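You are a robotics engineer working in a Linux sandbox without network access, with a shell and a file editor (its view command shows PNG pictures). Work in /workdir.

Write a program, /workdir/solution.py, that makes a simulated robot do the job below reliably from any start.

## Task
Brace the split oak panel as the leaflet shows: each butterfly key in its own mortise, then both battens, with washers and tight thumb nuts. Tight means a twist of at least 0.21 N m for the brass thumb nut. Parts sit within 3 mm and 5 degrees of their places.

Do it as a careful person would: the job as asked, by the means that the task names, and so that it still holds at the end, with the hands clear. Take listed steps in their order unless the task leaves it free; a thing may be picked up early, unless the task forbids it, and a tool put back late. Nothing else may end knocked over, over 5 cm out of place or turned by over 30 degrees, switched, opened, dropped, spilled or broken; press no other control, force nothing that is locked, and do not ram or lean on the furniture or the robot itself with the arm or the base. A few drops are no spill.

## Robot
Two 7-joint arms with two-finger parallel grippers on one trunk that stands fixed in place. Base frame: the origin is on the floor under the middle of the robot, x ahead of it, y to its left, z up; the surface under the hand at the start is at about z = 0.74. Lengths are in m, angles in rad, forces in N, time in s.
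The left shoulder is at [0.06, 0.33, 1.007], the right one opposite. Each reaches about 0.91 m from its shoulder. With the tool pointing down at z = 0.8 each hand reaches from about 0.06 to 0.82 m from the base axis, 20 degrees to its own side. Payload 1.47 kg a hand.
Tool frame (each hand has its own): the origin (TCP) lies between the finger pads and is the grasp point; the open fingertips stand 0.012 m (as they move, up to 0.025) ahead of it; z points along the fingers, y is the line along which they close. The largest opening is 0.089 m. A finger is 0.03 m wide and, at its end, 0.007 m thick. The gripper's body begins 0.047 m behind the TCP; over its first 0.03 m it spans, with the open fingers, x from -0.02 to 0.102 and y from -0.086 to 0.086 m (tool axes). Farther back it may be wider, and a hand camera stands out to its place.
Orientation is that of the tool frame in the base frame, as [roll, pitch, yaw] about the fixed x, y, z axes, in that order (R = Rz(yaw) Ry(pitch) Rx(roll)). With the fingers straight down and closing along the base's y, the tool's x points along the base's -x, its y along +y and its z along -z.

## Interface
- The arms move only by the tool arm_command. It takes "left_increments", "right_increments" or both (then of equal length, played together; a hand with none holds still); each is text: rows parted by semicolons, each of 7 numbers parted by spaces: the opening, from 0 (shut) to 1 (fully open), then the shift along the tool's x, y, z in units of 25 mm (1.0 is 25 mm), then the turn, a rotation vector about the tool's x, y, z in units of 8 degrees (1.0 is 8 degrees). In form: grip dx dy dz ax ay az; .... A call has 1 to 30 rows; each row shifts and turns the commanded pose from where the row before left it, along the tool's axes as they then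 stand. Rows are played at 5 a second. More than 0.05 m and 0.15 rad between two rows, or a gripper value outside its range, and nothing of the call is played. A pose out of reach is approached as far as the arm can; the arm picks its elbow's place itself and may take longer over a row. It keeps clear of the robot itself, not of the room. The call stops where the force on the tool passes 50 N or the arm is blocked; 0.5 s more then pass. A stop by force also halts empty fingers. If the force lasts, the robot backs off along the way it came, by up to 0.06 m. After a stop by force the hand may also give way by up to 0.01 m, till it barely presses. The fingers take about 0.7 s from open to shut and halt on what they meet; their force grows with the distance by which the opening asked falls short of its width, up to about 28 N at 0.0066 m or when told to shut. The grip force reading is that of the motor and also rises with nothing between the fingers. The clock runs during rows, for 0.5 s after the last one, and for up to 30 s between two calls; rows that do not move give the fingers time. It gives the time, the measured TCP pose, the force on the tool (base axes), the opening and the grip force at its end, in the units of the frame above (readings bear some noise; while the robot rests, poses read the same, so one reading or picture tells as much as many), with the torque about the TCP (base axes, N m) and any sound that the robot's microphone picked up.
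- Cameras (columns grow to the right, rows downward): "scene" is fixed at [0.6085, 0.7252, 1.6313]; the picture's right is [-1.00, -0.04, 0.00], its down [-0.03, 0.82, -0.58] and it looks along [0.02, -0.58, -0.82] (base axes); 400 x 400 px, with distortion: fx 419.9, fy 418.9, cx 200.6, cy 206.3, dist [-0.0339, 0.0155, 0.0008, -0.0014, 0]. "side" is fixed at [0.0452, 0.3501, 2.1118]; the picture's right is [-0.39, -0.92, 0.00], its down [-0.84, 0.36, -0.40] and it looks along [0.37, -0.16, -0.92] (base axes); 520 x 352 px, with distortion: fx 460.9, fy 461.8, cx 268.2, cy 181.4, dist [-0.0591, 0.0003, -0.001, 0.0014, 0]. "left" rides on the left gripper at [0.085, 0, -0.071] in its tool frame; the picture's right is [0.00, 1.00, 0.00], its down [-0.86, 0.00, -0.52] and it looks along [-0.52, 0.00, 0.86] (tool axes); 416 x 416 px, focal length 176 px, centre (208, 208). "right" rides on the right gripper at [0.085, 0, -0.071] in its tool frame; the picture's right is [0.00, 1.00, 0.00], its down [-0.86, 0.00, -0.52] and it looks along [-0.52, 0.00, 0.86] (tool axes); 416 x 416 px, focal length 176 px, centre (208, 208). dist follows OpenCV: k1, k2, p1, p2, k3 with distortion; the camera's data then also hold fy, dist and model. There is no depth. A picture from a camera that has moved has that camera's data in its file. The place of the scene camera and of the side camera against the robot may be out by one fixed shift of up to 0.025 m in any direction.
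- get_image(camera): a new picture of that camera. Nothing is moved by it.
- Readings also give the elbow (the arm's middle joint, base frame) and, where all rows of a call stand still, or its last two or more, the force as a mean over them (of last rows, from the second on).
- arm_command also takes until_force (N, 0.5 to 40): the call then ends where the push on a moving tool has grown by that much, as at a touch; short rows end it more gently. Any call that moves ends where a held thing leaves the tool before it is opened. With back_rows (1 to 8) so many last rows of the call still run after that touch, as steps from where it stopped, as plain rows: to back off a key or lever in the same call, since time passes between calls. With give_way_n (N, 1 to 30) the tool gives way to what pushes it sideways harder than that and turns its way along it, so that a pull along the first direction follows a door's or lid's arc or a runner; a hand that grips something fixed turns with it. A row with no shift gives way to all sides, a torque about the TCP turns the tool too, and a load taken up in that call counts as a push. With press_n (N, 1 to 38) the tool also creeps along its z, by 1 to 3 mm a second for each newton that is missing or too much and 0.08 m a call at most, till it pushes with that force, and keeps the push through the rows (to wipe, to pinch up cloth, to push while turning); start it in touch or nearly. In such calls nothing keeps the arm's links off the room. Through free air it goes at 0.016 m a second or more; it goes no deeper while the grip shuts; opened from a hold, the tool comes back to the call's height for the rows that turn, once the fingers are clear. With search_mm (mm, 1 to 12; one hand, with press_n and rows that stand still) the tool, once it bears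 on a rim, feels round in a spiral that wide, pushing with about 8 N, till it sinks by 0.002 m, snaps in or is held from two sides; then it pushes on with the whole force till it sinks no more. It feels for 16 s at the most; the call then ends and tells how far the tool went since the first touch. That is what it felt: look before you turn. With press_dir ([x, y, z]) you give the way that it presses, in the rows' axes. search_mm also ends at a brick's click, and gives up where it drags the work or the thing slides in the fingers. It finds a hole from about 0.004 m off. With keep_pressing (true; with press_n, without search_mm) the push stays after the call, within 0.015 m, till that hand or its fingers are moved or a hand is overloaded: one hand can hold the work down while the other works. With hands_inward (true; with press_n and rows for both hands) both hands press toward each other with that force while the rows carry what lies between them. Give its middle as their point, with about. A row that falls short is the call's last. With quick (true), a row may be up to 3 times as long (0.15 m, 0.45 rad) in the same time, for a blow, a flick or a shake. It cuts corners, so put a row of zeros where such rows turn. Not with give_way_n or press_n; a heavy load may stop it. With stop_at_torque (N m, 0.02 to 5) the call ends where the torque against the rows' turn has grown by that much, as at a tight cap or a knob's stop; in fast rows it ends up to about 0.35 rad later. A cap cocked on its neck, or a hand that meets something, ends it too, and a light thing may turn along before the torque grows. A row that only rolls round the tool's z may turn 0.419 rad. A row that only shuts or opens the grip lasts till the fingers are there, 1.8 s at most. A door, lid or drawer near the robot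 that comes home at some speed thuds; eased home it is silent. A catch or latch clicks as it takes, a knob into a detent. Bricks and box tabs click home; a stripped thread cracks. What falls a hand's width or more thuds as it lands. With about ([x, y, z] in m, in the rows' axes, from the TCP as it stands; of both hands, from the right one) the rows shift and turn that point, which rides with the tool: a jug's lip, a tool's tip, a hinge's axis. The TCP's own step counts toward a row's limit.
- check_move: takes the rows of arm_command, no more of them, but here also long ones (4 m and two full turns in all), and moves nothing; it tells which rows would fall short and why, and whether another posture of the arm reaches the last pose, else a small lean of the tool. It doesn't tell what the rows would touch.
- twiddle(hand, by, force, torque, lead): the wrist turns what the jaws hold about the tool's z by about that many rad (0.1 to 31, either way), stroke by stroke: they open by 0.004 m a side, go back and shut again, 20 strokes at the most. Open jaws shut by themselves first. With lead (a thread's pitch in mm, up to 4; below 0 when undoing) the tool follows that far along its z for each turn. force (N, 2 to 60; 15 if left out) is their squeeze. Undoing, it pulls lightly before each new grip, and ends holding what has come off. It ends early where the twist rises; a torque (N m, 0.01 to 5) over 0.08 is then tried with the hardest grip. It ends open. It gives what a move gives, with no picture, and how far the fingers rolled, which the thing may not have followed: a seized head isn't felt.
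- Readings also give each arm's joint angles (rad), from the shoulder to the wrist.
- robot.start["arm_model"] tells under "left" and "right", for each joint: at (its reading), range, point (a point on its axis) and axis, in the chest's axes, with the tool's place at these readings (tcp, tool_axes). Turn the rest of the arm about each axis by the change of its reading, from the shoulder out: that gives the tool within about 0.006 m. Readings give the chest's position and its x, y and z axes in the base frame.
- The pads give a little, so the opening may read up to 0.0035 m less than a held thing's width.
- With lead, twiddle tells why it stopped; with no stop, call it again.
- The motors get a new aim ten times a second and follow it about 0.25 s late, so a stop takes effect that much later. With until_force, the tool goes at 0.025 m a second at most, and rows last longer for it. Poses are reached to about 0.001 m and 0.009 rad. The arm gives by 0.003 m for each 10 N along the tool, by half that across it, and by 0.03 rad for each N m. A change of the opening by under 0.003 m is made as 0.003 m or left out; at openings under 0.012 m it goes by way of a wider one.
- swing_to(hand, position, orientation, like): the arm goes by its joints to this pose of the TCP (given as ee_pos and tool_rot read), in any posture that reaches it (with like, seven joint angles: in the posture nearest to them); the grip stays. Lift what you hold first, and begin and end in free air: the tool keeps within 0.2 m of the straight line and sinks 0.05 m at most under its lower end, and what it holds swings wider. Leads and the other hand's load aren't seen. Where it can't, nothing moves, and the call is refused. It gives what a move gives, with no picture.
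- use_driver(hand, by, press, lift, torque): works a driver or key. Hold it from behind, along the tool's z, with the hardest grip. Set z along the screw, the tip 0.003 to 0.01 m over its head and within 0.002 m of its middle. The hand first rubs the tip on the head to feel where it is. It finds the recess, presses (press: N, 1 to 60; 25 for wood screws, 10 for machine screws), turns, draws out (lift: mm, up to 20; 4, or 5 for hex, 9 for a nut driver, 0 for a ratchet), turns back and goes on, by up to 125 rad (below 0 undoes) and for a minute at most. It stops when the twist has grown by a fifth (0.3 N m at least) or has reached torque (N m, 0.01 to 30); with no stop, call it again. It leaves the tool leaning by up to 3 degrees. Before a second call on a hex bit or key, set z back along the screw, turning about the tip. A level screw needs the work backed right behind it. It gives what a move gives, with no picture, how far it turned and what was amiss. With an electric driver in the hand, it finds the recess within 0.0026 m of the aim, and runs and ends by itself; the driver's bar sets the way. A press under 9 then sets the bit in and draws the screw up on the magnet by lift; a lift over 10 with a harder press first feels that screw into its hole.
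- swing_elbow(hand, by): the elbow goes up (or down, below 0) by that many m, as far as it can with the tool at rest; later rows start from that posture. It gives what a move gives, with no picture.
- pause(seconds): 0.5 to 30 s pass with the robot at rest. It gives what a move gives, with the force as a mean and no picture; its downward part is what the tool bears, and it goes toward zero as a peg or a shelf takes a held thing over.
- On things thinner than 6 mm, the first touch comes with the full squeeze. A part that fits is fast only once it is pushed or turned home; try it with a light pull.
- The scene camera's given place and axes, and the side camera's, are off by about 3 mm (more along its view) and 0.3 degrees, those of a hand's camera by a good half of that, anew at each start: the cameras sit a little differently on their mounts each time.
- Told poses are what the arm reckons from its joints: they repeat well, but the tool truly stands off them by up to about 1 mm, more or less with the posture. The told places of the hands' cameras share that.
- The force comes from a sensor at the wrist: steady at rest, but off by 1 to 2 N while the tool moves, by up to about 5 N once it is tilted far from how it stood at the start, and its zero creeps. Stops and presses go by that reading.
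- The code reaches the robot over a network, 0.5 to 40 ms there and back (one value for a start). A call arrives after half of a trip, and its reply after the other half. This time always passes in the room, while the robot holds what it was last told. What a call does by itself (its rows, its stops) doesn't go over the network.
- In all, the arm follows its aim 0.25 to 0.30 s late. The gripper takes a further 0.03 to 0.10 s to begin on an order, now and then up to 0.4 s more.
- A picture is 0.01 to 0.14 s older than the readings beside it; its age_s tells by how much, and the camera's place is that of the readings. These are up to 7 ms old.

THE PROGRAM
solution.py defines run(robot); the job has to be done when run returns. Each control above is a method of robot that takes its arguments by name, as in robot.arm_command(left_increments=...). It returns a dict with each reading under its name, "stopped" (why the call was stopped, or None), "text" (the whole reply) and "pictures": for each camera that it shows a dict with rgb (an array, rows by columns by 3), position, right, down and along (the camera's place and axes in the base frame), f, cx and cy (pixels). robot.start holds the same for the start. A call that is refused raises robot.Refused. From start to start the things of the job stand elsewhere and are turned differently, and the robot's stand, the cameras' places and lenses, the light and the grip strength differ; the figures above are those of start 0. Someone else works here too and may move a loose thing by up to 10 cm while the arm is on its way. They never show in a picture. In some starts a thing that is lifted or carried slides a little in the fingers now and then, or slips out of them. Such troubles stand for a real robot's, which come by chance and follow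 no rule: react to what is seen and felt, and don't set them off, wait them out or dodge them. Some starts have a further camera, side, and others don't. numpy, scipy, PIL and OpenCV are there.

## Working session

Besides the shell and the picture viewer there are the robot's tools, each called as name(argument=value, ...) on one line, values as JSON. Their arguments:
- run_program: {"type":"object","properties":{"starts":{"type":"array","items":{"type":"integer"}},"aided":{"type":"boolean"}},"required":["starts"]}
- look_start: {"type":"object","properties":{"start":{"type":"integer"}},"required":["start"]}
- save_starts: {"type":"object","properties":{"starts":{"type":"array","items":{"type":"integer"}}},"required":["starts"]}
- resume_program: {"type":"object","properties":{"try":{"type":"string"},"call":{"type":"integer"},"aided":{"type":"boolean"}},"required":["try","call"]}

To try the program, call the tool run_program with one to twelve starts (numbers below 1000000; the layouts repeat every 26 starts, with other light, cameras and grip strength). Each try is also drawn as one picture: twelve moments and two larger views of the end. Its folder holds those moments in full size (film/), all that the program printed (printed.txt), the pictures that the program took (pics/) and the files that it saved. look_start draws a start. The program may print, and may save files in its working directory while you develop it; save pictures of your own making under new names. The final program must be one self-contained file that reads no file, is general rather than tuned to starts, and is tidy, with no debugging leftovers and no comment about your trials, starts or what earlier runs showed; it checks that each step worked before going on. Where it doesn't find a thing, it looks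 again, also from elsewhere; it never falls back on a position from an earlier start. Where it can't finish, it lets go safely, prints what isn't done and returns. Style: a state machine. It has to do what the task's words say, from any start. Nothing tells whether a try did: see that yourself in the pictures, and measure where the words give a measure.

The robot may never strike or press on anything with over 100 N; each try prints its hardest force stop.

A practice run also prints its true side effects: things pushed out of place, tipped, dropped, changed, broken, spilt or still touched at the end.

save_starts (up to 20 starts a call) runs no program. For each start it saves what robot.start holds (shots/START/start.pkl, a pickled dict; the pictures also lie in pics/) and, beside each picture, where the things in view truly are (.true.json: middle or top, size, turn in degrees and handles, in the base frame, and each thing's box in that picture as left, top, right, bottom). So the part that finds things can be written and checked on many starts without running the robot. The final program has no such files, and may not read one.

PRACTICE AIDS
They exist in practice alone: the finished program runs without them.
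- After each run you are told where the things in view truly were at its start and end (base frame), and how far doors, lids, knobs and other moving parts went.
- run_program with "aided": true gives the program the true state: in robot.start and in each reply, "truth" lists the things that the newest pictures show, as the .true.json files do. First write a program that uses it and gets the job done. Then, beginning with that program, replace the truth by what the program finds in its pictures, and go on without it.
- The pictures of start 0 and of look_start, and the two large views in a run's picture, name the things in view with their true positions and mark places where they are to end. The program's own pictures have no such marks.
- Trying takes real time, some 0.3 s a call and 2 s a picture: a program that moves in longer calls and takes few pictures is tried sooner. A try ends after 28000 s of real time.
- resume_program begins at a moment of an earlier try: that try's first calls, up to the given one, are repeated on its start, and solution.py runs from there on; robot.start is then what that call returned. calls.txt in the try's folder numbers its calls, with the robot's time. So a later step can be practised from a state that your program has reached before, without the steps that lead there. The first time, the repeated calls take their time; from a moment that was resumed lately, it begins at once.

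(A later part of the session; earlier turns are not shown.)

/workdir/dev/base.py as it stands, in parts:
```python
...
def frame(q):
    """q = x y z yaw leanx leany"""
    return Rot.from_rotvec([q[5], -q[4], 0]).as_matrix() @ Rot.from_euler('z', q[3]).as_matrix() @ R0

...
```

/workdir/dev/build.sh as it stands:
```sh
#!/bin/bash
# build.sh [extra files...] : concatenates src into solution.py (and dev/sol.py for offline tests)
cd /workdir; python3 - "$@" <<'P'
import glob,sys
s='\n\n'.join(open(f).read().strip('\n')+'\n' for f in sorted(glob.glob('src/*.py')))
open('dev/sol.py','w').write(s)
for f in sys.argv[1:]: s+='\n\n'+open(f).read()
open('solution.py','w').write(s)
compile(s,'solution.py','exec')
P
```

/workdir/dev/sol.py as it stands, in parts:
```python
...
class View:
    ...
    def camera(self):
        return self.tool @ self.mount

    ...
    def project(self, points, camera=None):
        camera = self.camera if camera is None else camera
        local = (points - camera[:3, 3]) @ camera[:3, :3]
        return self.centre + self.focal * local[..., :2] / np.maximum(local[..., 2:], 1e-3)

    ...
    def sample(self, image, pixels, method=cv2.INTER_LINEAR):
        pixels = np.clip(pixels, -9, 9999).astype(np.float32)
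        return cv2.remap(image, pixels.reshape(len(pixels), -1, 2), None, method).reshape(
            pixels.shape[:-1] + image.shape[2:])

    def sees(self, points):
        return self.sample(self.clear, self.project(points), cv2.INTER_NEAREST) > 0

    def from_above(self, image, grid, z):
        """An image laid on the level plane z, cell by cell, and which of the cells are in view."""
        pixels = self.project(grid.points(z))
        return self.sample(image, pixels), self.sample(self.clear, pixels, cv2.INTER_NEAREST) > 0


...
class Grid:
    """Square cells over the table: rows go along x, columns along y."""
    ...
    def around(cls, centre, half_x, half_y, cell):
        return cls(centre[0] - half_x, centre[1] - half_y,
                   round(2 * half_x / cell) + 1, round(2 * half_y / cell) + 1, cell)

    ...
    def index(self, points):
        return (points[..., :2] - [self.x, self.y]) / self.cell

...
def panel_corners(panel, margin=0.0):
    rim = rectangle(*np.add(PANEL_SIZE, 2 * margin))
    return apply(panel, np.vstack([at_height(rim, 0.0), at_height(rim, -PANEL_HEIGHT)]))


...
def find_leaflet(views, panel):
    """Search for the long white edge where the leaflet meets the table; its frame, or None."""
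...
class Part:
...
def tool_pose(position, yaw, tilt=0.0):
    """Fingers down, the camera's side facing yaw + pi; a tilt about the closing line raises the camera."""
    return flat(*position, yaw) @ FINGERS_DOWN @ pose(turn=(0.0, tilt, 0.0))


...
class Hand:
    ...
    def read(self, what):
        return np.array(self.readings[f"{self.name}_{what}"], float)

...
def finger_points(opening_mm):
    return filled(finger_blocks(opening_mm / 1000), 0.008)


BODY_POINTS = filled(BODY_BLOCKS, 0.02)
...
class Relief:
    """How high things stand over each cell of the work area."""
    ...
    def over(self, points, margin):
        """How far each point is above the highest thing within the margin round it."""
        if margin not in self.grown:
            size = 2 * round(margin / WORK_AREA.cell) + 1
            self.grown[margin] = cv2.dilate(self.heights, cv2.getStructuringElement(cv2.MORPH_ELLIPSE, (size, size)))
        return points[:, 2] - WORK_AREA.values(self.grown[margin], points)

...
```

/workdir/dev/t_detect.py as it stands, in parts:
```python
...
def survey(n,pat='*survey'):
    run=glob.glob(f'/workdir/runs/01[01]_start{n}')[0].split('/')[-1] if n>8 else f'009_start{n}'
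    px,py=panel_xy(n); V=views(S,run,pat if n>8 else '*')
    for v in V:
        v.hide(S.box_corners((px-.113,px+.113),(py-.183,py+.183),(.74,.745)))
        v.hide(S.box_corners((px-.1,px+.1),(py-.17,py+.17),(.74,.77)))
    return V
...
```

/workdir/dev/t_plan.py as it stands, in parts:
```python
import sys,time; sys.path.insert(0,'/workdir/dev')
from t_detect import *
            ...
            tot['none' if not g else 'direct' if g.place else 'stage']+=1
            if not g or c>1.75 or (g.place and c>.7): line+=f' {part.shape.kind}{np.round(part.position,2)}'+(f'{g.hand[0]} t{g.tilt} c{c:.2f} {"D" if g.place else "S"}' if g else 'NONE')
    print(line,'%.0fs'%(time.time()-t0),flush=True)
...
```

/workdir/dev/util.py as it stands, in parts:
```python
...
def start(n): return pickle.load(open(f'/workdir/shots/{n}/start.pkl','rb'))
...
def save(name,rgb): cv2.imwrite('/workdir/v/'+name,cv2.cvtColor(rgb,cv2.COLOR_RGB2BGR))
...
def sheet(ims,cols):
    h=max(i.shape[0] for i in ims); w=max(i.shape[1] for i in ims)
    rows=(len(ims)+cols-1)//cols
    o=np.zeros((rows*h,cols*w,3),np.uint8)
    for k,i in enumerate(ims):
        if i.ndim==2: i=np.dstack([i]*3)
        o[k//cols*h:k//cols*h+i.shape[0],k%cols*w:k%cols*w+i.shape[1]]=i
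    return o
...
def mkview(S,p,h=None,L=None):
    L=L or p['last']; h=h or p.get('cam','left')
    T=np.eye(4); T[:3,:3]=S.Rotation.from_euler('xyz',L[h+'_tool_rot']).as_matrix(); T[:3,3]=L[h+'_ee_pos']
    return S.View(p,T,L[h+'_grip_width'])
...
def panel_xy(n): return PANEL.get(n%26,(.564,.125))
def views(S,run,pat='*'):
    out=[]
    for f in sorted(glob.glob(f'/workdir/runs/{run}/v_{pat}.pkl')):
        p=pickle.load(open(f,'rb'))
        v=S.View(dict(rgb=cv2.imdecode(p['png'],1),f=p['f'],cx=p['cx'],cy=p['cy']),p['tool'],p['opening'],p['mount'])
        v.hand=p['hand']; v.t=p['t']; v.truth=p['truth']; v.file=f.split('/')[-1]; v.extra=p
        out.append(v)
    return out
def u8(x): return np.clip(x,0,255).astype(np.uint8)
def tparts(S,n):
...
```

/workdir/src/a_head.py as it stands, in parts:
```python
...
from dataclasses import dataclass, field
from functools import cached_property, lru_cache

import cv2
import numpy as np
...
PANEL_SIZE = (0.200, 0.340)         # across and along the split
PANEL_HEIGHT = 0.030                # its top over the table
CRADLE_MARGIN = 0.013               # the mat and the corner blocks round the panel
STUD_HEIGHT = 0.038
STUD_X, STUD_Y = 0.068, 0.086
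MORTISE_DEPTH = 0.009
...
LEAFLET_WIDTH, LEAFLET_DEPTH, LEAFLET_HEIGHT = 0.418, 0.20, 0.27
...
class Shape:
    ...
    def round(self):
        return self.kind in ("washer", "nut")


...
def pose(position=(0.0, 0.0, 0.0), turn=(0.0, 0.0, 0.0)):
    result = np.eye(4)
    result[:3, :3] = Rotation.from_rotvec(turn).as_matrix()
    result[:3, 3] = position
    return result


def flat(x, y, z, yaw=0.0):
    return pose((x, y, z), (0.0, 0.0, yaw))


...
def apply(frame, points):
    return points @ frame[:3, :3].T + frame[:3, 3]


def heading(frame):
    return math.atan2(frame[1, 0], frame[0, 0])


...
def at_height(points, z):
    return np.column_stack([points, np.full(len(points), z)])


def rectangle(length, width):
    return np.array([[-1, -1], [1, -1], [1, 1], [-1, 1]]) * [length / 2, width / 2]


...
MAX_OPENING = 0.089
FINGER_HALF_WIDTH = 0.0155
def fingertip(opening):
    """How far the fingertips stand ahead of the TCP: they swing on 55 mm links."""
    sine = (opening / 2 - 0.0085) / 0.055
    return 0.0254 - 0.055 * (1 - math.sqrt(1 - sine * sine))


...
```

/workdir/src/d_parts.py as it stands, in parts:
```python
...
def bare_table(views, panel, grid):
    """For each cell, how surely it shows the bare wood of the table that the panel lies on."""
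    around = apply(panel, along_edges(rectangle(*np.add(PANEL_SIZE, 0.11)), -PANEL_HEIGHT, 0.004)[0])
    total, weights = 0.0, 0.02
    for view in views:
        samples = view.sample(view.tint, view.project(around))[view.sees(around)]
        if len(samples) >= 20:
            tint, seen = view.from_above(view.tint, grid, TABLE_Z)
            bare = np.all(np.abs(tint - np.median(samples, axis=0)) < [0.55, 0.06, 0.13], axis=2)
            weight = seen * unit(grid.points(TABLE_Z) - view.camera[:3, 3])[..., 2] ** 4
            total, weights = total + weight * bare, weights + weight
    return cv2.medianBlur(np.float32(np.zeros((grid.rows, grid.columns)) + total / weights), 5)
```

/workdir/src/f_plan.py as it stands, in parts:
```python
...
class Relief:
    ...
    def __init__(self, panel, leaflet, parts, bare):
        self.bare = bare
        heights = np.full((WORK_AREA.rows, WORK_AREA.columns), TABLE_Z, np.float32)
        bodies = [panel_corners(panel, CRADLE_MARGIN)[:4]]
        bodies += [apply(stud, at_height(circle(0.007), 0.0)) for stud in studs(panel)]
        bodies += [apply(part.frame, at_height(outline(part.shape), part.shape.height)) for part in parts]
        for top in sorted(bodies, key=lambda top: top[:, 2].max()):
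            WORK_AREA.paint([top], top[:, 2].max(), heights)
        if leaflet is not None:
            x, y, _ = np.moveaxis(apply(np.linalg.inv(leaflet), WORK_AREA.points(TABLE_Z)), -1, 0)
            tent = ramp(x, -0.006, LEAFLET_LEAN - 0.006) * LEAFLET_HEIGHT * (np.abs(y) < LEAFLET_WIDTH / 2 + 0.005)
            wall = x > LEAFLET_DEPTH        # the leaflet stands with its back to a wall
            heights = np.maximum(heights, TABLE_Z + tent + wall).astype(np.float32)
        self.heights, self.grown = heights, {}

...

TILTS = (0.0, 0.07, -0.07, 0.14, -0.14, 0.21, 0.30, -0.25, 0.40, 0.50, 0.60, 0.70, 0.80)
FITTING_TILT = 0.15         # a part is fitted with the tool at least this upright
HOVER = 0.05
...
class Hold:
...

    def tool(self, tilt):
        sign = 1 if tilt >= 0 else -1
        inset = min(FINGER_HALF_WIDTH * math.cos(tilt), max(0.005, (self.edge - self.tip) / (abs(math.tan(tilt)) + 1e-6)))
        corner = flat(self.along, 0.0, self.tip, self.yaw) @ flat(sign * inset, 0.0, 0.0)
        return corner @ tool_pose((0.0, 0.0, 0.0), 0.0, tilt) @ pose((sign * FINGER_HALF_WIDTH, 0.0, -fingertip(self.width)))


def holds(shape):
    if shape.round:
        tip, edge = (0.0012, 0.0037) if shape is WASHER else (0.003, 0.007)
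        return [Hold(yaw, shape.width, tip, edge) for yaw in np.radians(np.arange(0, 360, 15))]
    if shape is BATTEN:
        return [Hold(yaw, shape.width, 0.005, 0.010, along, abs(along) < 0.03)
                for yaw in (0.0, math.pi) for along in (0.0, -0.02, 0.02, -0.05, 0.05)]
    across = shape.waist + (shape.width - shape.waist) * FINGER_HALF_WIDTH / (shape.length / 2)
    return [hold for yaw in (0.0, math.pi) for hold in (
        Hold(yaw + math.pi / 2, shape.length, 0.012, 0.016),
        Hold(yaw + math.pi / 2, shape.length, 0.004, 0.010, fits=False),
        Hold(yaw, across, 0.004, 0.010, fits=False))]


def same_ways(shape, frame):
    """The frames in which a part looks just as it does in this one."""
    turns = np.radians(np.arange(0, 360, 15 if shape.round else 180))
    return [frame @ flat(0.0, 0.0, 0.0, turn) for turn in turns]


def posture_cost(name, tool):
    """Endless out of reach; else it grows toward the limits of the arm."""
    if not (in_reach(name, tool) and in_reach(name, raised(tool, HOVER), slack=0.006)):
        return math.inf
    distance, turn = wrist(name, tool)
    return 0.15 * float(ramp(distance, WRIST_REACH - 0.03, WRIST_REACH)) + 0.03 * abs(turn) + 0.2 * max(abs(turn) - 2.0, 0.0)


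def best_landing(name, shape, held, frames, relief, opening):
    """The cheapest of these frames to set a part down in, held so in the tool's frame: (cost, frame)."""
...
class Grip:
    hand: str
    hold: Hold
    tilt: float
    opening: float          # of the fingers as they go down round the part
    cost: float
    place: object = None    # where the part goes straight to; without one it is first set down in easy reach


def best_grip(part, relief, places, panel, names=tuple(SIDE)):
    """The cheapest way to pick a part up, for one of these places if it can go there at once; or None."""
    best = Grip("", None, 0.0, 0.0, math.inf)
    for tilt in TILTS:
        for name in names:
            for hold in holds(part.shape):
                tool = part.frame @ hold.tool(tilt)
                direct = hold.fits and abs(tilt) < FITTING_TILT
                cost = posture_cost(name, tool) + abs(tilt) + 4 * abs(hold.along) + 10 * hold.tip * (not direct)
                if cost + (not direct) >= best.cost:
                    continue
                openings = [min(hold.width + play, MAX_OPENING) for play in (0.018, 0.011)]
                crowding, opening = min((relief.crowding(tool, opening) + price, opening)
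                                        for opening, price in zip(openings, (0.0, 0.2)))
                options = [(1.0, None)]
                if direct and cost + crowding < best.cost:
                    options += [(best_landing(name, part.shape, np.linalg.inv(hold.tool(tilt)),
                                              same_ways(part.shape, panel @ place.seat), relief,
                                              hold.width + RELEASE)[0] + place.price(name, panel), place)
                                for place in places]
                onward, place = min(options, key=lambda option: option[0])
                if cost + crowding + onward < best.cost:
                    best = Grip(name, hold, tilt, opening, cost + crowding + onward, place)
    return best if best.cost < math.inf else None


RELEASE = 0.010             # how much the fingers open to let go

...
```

View /workdir/v/a.png

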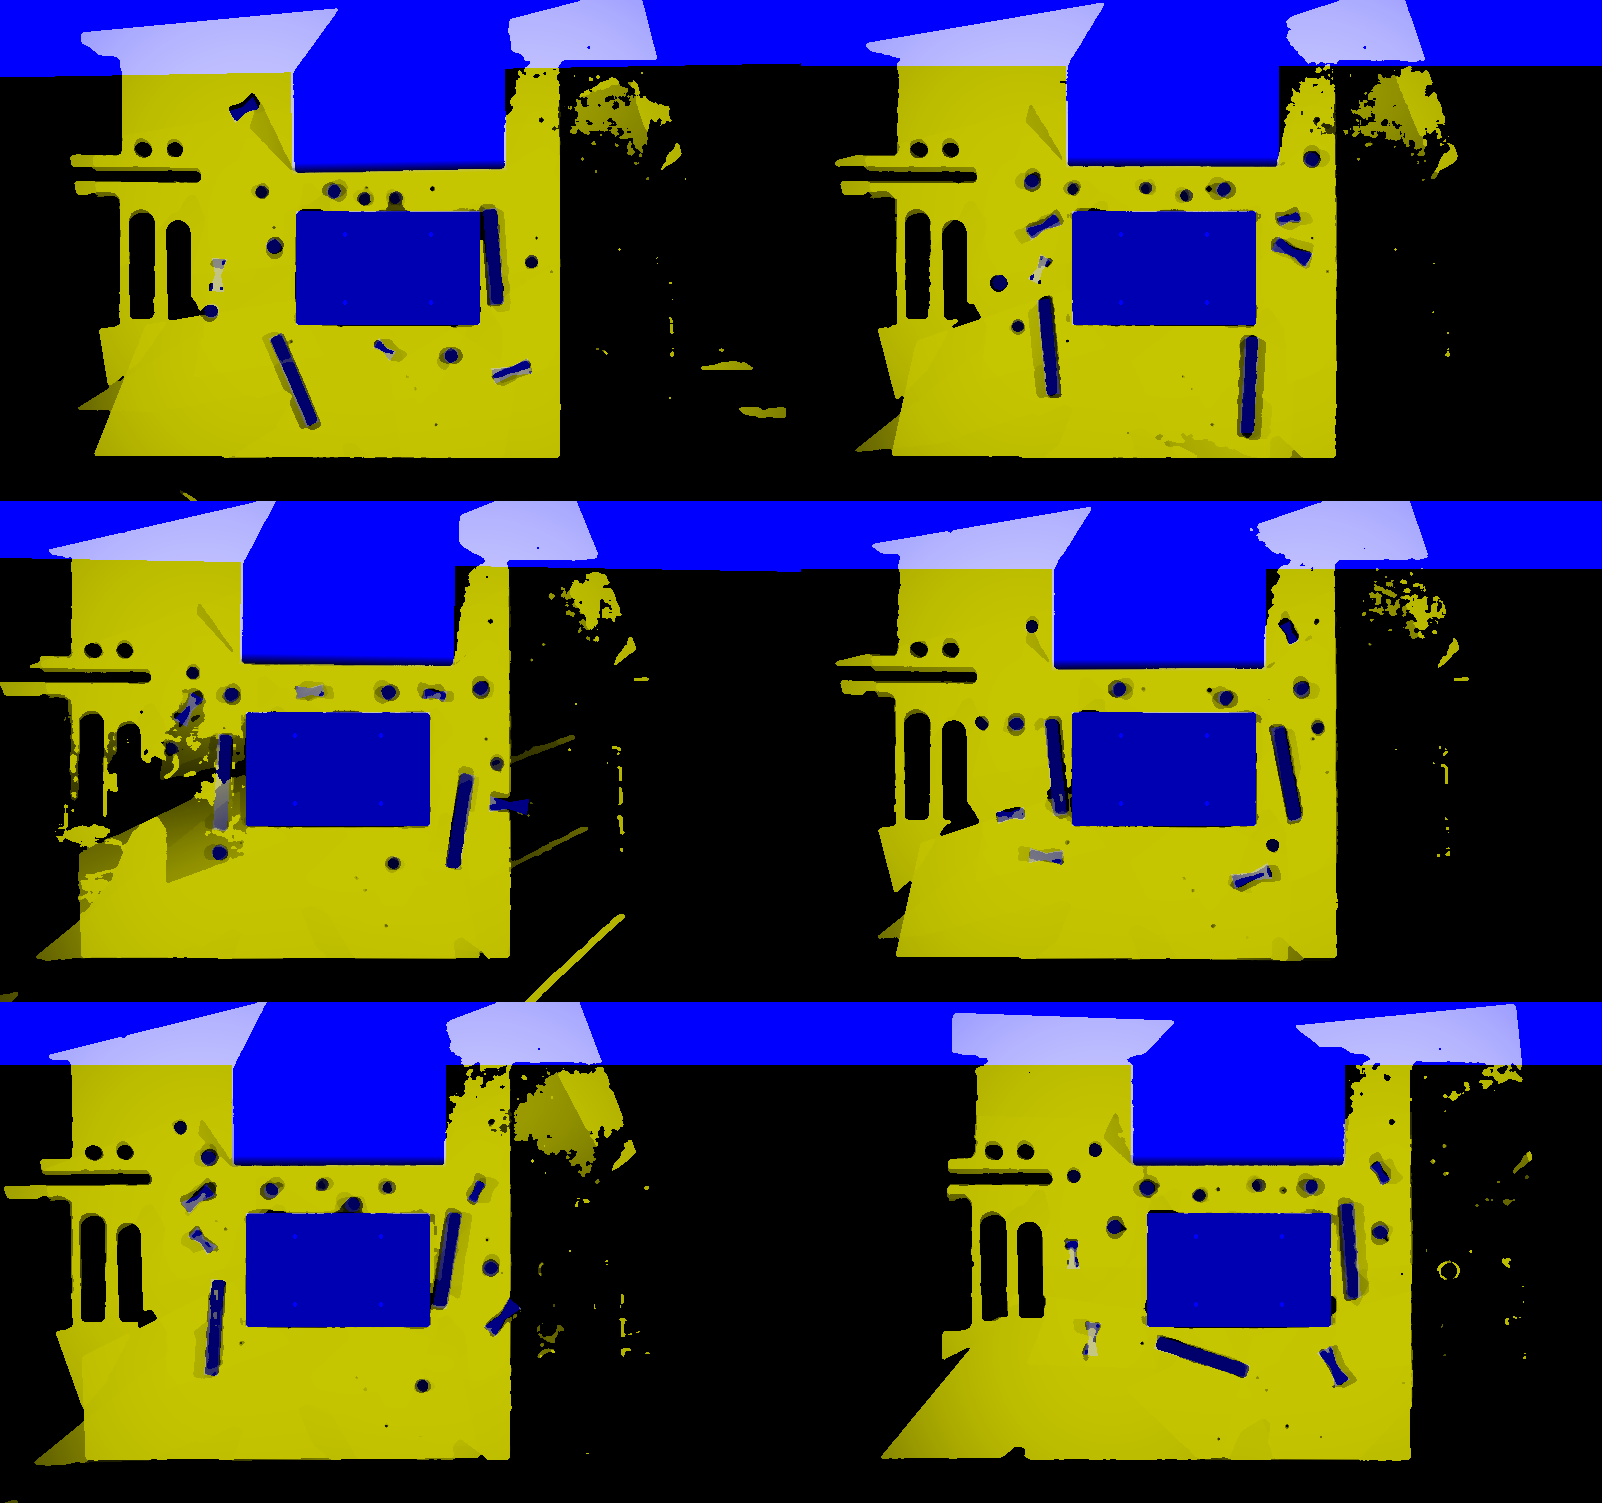

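```bash
cd /workdir && cat > /tmp/a.py <<'E'
import sys; sys.path.insert(0,'/workdir/dev')
from util import *; import sol as S, time
ims=[]
n=21; px,py=panel_xy(n)
run=glob.glob(f'/workdir/runs/01[01]_start{n}')[0].split('/')[-1]
W=views(S,run)
c=np.array([px+.1,py+.17])
W=[v for v in W if v.hand=='left' and v.sees(np.array([[*c,.75],[c[0]+.02,c[1]+.02,.74],[c[0]-.04,c[1]+.02,.74]])).all()]
W=sorted(W,key=lambda v:np.hypot(*(v.camera[:2,3]-c)))[:5]
for z in (.743,.752,.76):
  for v in W:
    g=S.Grid.around(c-[.015,.015],.05,.05,.0003)
    im=u8(v.from_above(v.rgb,g,z)[0]*1.3).copy()
    for k in range(-4,5):
        i=int(g.index(c+k*.01)[0]); col=(255,0,0) if k==0 else (255,255,255)
        im[max(i,0):max(i,0)+1,::6]=col; im[::6,max(i,0):max(i,0)+1]=col
    ims.append(im[::-1,::-1])
print([np.round(v.camera[:3,3]-[*c,.74],3) for v in W])
save('a.png',sheet(ims,5))
# wall: table's back edge
for n in (9,12,14,20,21,22):
    px,py=panel_xy(n);run=glob.glob(f'/workdir/runs/01[01]_start{n}')[0].split('/')[-1]
    v=views(S,run,'*survey')[5]; g=S.Grid(px+.33,py-.42,140,20,.001)
    t,seen=v.from_above(v.tint,g,.74); p=t[...,2].mean(1)+3*t[...,1].mean(1); d=p[4:]-p[:-4]; print(n,.33+.001*(np.argmax(d)+2),seen.mean())
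E
python3 /tmp/a.py
```

```text
[array([ 0.032, -0.014,  0.189]), array([-0.118,  0.053,  0.189]), array([-0.044,  0.133,  0.189]), array([-0.102,  0.121,  0.26 ]), array([-0.101, -0.169,  0.25 ])]
9 0.41800000000000004 1.0
12 0.42000000000000004 1.0
14 0.41900000000000004 1.0
20 0.41900000000000004 1.0
21 0.41900000000000004 1.0
22 0.42100000000000004 1.0
```

View /workdir/v/a.png

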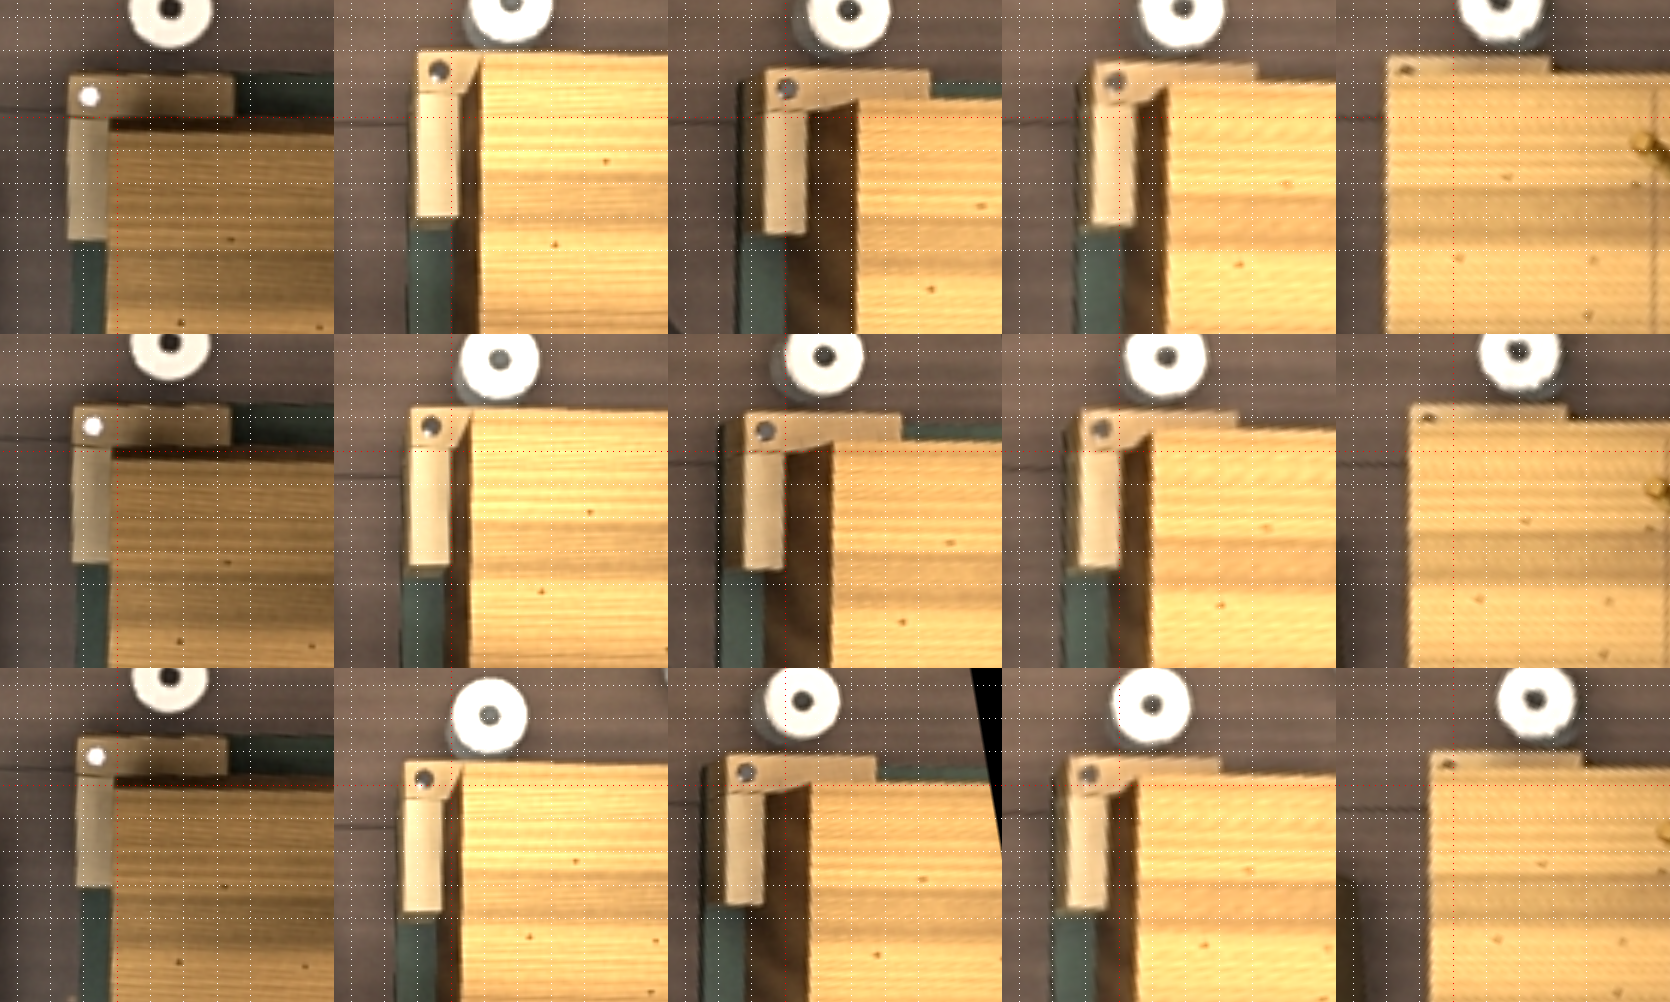

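```bash
cd /workdir && python3 - <<'E'
s=open('src/a_head.py').read()
s=s.replace('''CRADLE_MARGIN = 0.013               # the mat and the corner blocks round the panel
''','''CRADLE_MARGIN = 0.013               # the mat and the corner blocks round the panel
MAT_HEIGHT, BLOCK_HEIGHT, BLOCK_LENGTH = 0.004, 0.015, 0.047
''')
open('src/a_head.py','w').write(s)
s=open('src/d_parts.py').read()
s=s.replace("samples = view.sample(view.tint, view.project(around))[view.sees(around)]","samples = view.sample(view.ground, view.project(around))[view.sees(around)]")
s=s.replace("rectangle(*np.add(PANEL_SIZE, 0.11))","rectangle(*np.add(PANEL_SIZE, 0.14))")
open('src/d_parts.py','w').write(s)
s=open('src/f_plan.py').read()
s=s.replace('''        bodies = [panel_corners(panel, CRADLE_MARGIN)[:4]]
''','''        mat = rectangle(*np.add(PANEL_SIZE, 2 * CRADLE_MARGIN))
        bodies = [panel_corners(panel)[:4], apply(panel, at_height(mat, MAT_HEIGHT - PANEL_HEIGHT))]
        bodies += [apply(panel, at_height(rectangle(BLOCK_LENGTH, BLOCK_LENGTH) + corner - np.sign(corner) * BLOCK_LENGTH / 2,
                                          BLOCK_HEIGHT - PANEL_HEIGHT)) for corner in mat]
''')
s=s.replace("wall = x > LEAFLET_DEPTH   ","wall = x > LEAFLET_DEPTH + 0.005   ")
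s=s.replace('''TILTS = (0.0, 0.07, -0.07, 0.14, -0.14, 0.21, 0.30, -0.25, 0.40, 0.50, 0.60, 0.70, 0.80)
''','''TILTS = (0.0, 0.07, -0.07, 0.14, -0.14, 0.21, 0.30, -0.25, 0.40, 0.50, 0.60, 0.70)
ROLLS = (0.0, 0.12, -0.12, 0.24, -0.24)
''')
a=s.index('    def tool(self, tilt):'); b=s.index('def holds')
s=s[:a]+'''    def tool(self, tilt, roll=0.0):
        """The tool's pose: tilted about its closing line, then rolled about the level line across it."""
        sign = 1 if tilt >= 0 else -1
        inset = min(FINGER_HALF_WIDTH * math.cos(tilt), max(0.005, (self.edge - self.tip) / (abs(math.tan(tilt)) + 1e-6)))
        tip = self.tip if roll == 0 else 0.002 + (self.width / 2 + 0.016) * abs(roll)
        corner = flat(self.along, 0.0, tip, self.yaw) @ pose((sign * inset, 0.0, 0.0), (roll, 0.0, 0.0))
        return corner @ tool_pose((0.0, 0.0, 0.0), 0.0, tilt) @ pose((sign * FINGER_HALF_WIDTH, 0.0, -fingertip(self.width)))


'''+s[b:]
s=s.replace('''    tilt: float
    opening''','''    tilt: float
    roll: float
    opening''')
a=s.index('    best = Grip(""'); b=s.index('RELEASE = ')
s=s[:a]+'''    best = Grip("", None, 0.0, 0.0, 0.0, math.inf)
    for roll, tilt, name, hold in product((0.0,) if part.shape.round else ROLLS, TILTS, names, holds(part.shape)):
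        direct = hold.fits and roll == 0 and abs(tilt) < FITTING_TILT
        cost = abs(tilt) + abs(roll) * (1.5 + 20 * hold.width) + 4 * abs(hold.along) + 10 * hold.tip * (not direct)
        if cost + (not direct) >= best.cost:
            continue
        tool = part.frame @ hold.tool(tilt, roll)
        cost += posture_cost(name, tool)
        if cost + (not direct) >= best.cost:
            continue
        openings = [min(hold.width + play, MAX_OPENING) for play in (0.018, 0.011, 0.007)]
        crowding, opening = min((relief.crowding(tool, opening) + price, opening)
                                for opening, price in zip(openings, (0.0, 0.2, 0.7)))
        options = [(1.0, None)]
        if direct and cost + crowding < best.cost:
            options += [(best_landing(name, part.shape, np.linalg.inv(hold.tool(tilt)),
                                      same_ways(part.shape, panel @ place.seat), relief,
                                      hold.width + RELEASE)[0] + place.price(name, panel), place)
                        for place in places]
        onward, place = min(options, key=lambda option: option[0])
        if cost + crowding + onward < best.cost:
            best = Grip(name, hold, tilt, roll, opening, cost + crowding + onward, place)
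    return best if best.cost < math.inf else None


'''+s[b:]
open('src/f_plan.py','w').write(s)
s=open('src/a_head.py').read()
s=s.replace("from functools import cached_property, lru_cache\n","from functools import cached_property, lru_cache\nfrom itertools import product\n")
open('src/a_head.py','w').write(s)
E
sed -i "s/t{g.tilt} c/t{g.tilt} r{g.roll} o{(g.opening-g.hold.width)*1000:.0f} c/" dev/t_plan.py
dev/build.sh; python3 dev/t_plan.py $(seq 9 25) $(seq 0 8)
```

```text
9: key[0.88 0.41]l t0.5 r0.24 o18 c2.44 S 4s
10: 4s
11: 4s
12: key[ 0.84 -0.08]r t0.7 r-0.12 o18 c2.02 S washer[0.85 0.44]NONE 4s
13: 3s
14: 3s
15: 4s
16: 4s
17: 4s
18: 5s
19: 3s
20: 3s
21: key[ 0.86 -0.15]r t0.7 r0.0 o18 c2.07 S washer[0.7  0.01]l t-0.14 r0.0 o18 c0.90 D 3s
22: 5s
23: 3s
24: 4s
25: 3s
0: 4s
1: 4s
2: nut[0.79 0.37]l t-0.25 r0.0 o18 c1.97 S 4s
3: 3s
4: washer[ 0.71 -0.02]r t-0.14 r0.0 o18 c0.72 D nut[0.87 0.28]NONE 3s
5: 3s
6: key[0.79 0.48]l t0.14 r0.24 o18 c1.80 S batten[0.57 0.02]l t-0.07 r0.0 o11 c0.88 D 4s
7: 4s
8: key[ 0.83 -0.17]r t0.5 r-0.12 o18 c1.84 S 4s
Counter({'direct': 313, 'stage': 49, 'none': 2})
```

```bash
cd /workdir && cat > /tmp/a.py <<'E'
import sys; sys.path.insert(0,'/workdir/dev')
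from t_detect import *
for n,xy in ((12,(.848,.441)),(4,(.867,.281)),(2,(.789,.373))):
    V=survey(n); px,py=panel_xy(n); panel=S.flat(px,py,.77)
    st=start(n); L=S.find_leaflet([mkview(S,st['pictures'][h],h,st) for h in ('left','right')]+V,panel)
    P=[S.Part(sh,f) for sh,f in tparts(S,n)]; part=min(P,key=lambda p:np.hypot(*(p.position-xy)))
    print(n,part.shape.kind,S.apply(np.linalg.inv(L),part.frame[:3,3]))
    R=S.Relief(panel,L,[q for q in P if q is not part and q.shape.round],np.ones((501,801)))
    res=[]
    for roll in (0,.06,-.06,.12,-.12,.24,-.24):
      for tilt in S.TILTS+(.8,.9):
        for h in S.holds(part.shape):
            T=part.frame@h.tool(tilt,roll)
            if S.posture_cost('left',T)>9: continue
            F=S.apply(T,S.finger_points(round(h.width*1000+11))); B=S.apply(T,S.BODY_POINTS)
            f=R.over(F,.002); b=R.over(B,.008)
            res.append((min(f.min(),b.min()-.006),roll,tilt,round(np.degrees(S.heading(part.frame)+h.yaw))%360-180,f.min(),b.min(),S.BODY_POINTS[b.argmin()]))
    for r in sorted([r for r in res if r[1]==0],key=lambda r:-r[0])[:3]+sorted([r for r in res if r[0]>0],key=lambda r:abs(r[1])*3+r[2])[:3]: print('  ',[np.round(x,3).tolist() for x in r])
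E
python3 /tmp/a.py
```

```text
12 washer [0.082 0.256 0.   ]
   [0.002, 0, 0.9, -47, 0.002, 0.035, [-0.06, -0.05, -0.085]]
   [0.002, 0, 0.9, -32, 0.002, 0.035, [-0.06, -0.05, -0.085]]
   [-0.006, 0, 0.9, -17, -0.001, 0.0, [0.035, 0.046, -0.047]]
   [0.002, 0, 0.9, -47, 0.002, 0.035, [-0.06, -0.05, -0.085]]
   [0.002, 0, 0.9, -32, 0.002, 0.035, [-0.06, -0.05, -0.085]]
   [0.003, 0.06, 0.8, -32, 0.003, 0.042, [-0.028, -0.046, -0.047]]
4 nut [0.092 0.252 0.   ]
   [0.004, 0, 0.9, -44, 0.004, 0.037, [-0.06, -0.05, -0.085]]
   [0.004, 0, 0.9, -29, 0.004, 0.037, [-0.06, -0.05, -0.085]]
   [-0.043, 0, 0.9, -14, -0.043, -0.025, [0.035, 0.046, -0.047]]
   [0.004, 0, 0.9, -44, 0.004, 0.037, [-0.06, -0.05, -0.085]]
   [0.004, 0, 0.9, -29, 0.004, 0.037, [-0.06, -0.05, -0.085]]
   [0.003, 0.06, 0.8, -29, 0.003, 0.042, [-0.028, -0.046, -0.047]]
2 nut [0.014 0.244 0.   ]
   [0.004, 0, -0.25, 128, 0.004, 0.048, [0.115, -0.022, -0.047]]
   [0.004, 0, 0.7, -67, 0.004, 0.023, [0.115, -0.022, -0.047]]
   [0.004, 0, 0.8, -67, 0.004, 0.044, [-0.028, -0.046, -0.047]]
   [0.004, 0, -0.25, 128, 0.004, 0.048, [0.115, -0.022, -0.047]]
   [0.003, 0.06, -0.25, 113, 0.003, 0.048, [0.115, -0.022, -0.047]]
   [0.003, 0.12, -0.25, 98, 0.003, 0.021, [-0.06, 0.05, -0.085]]
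```

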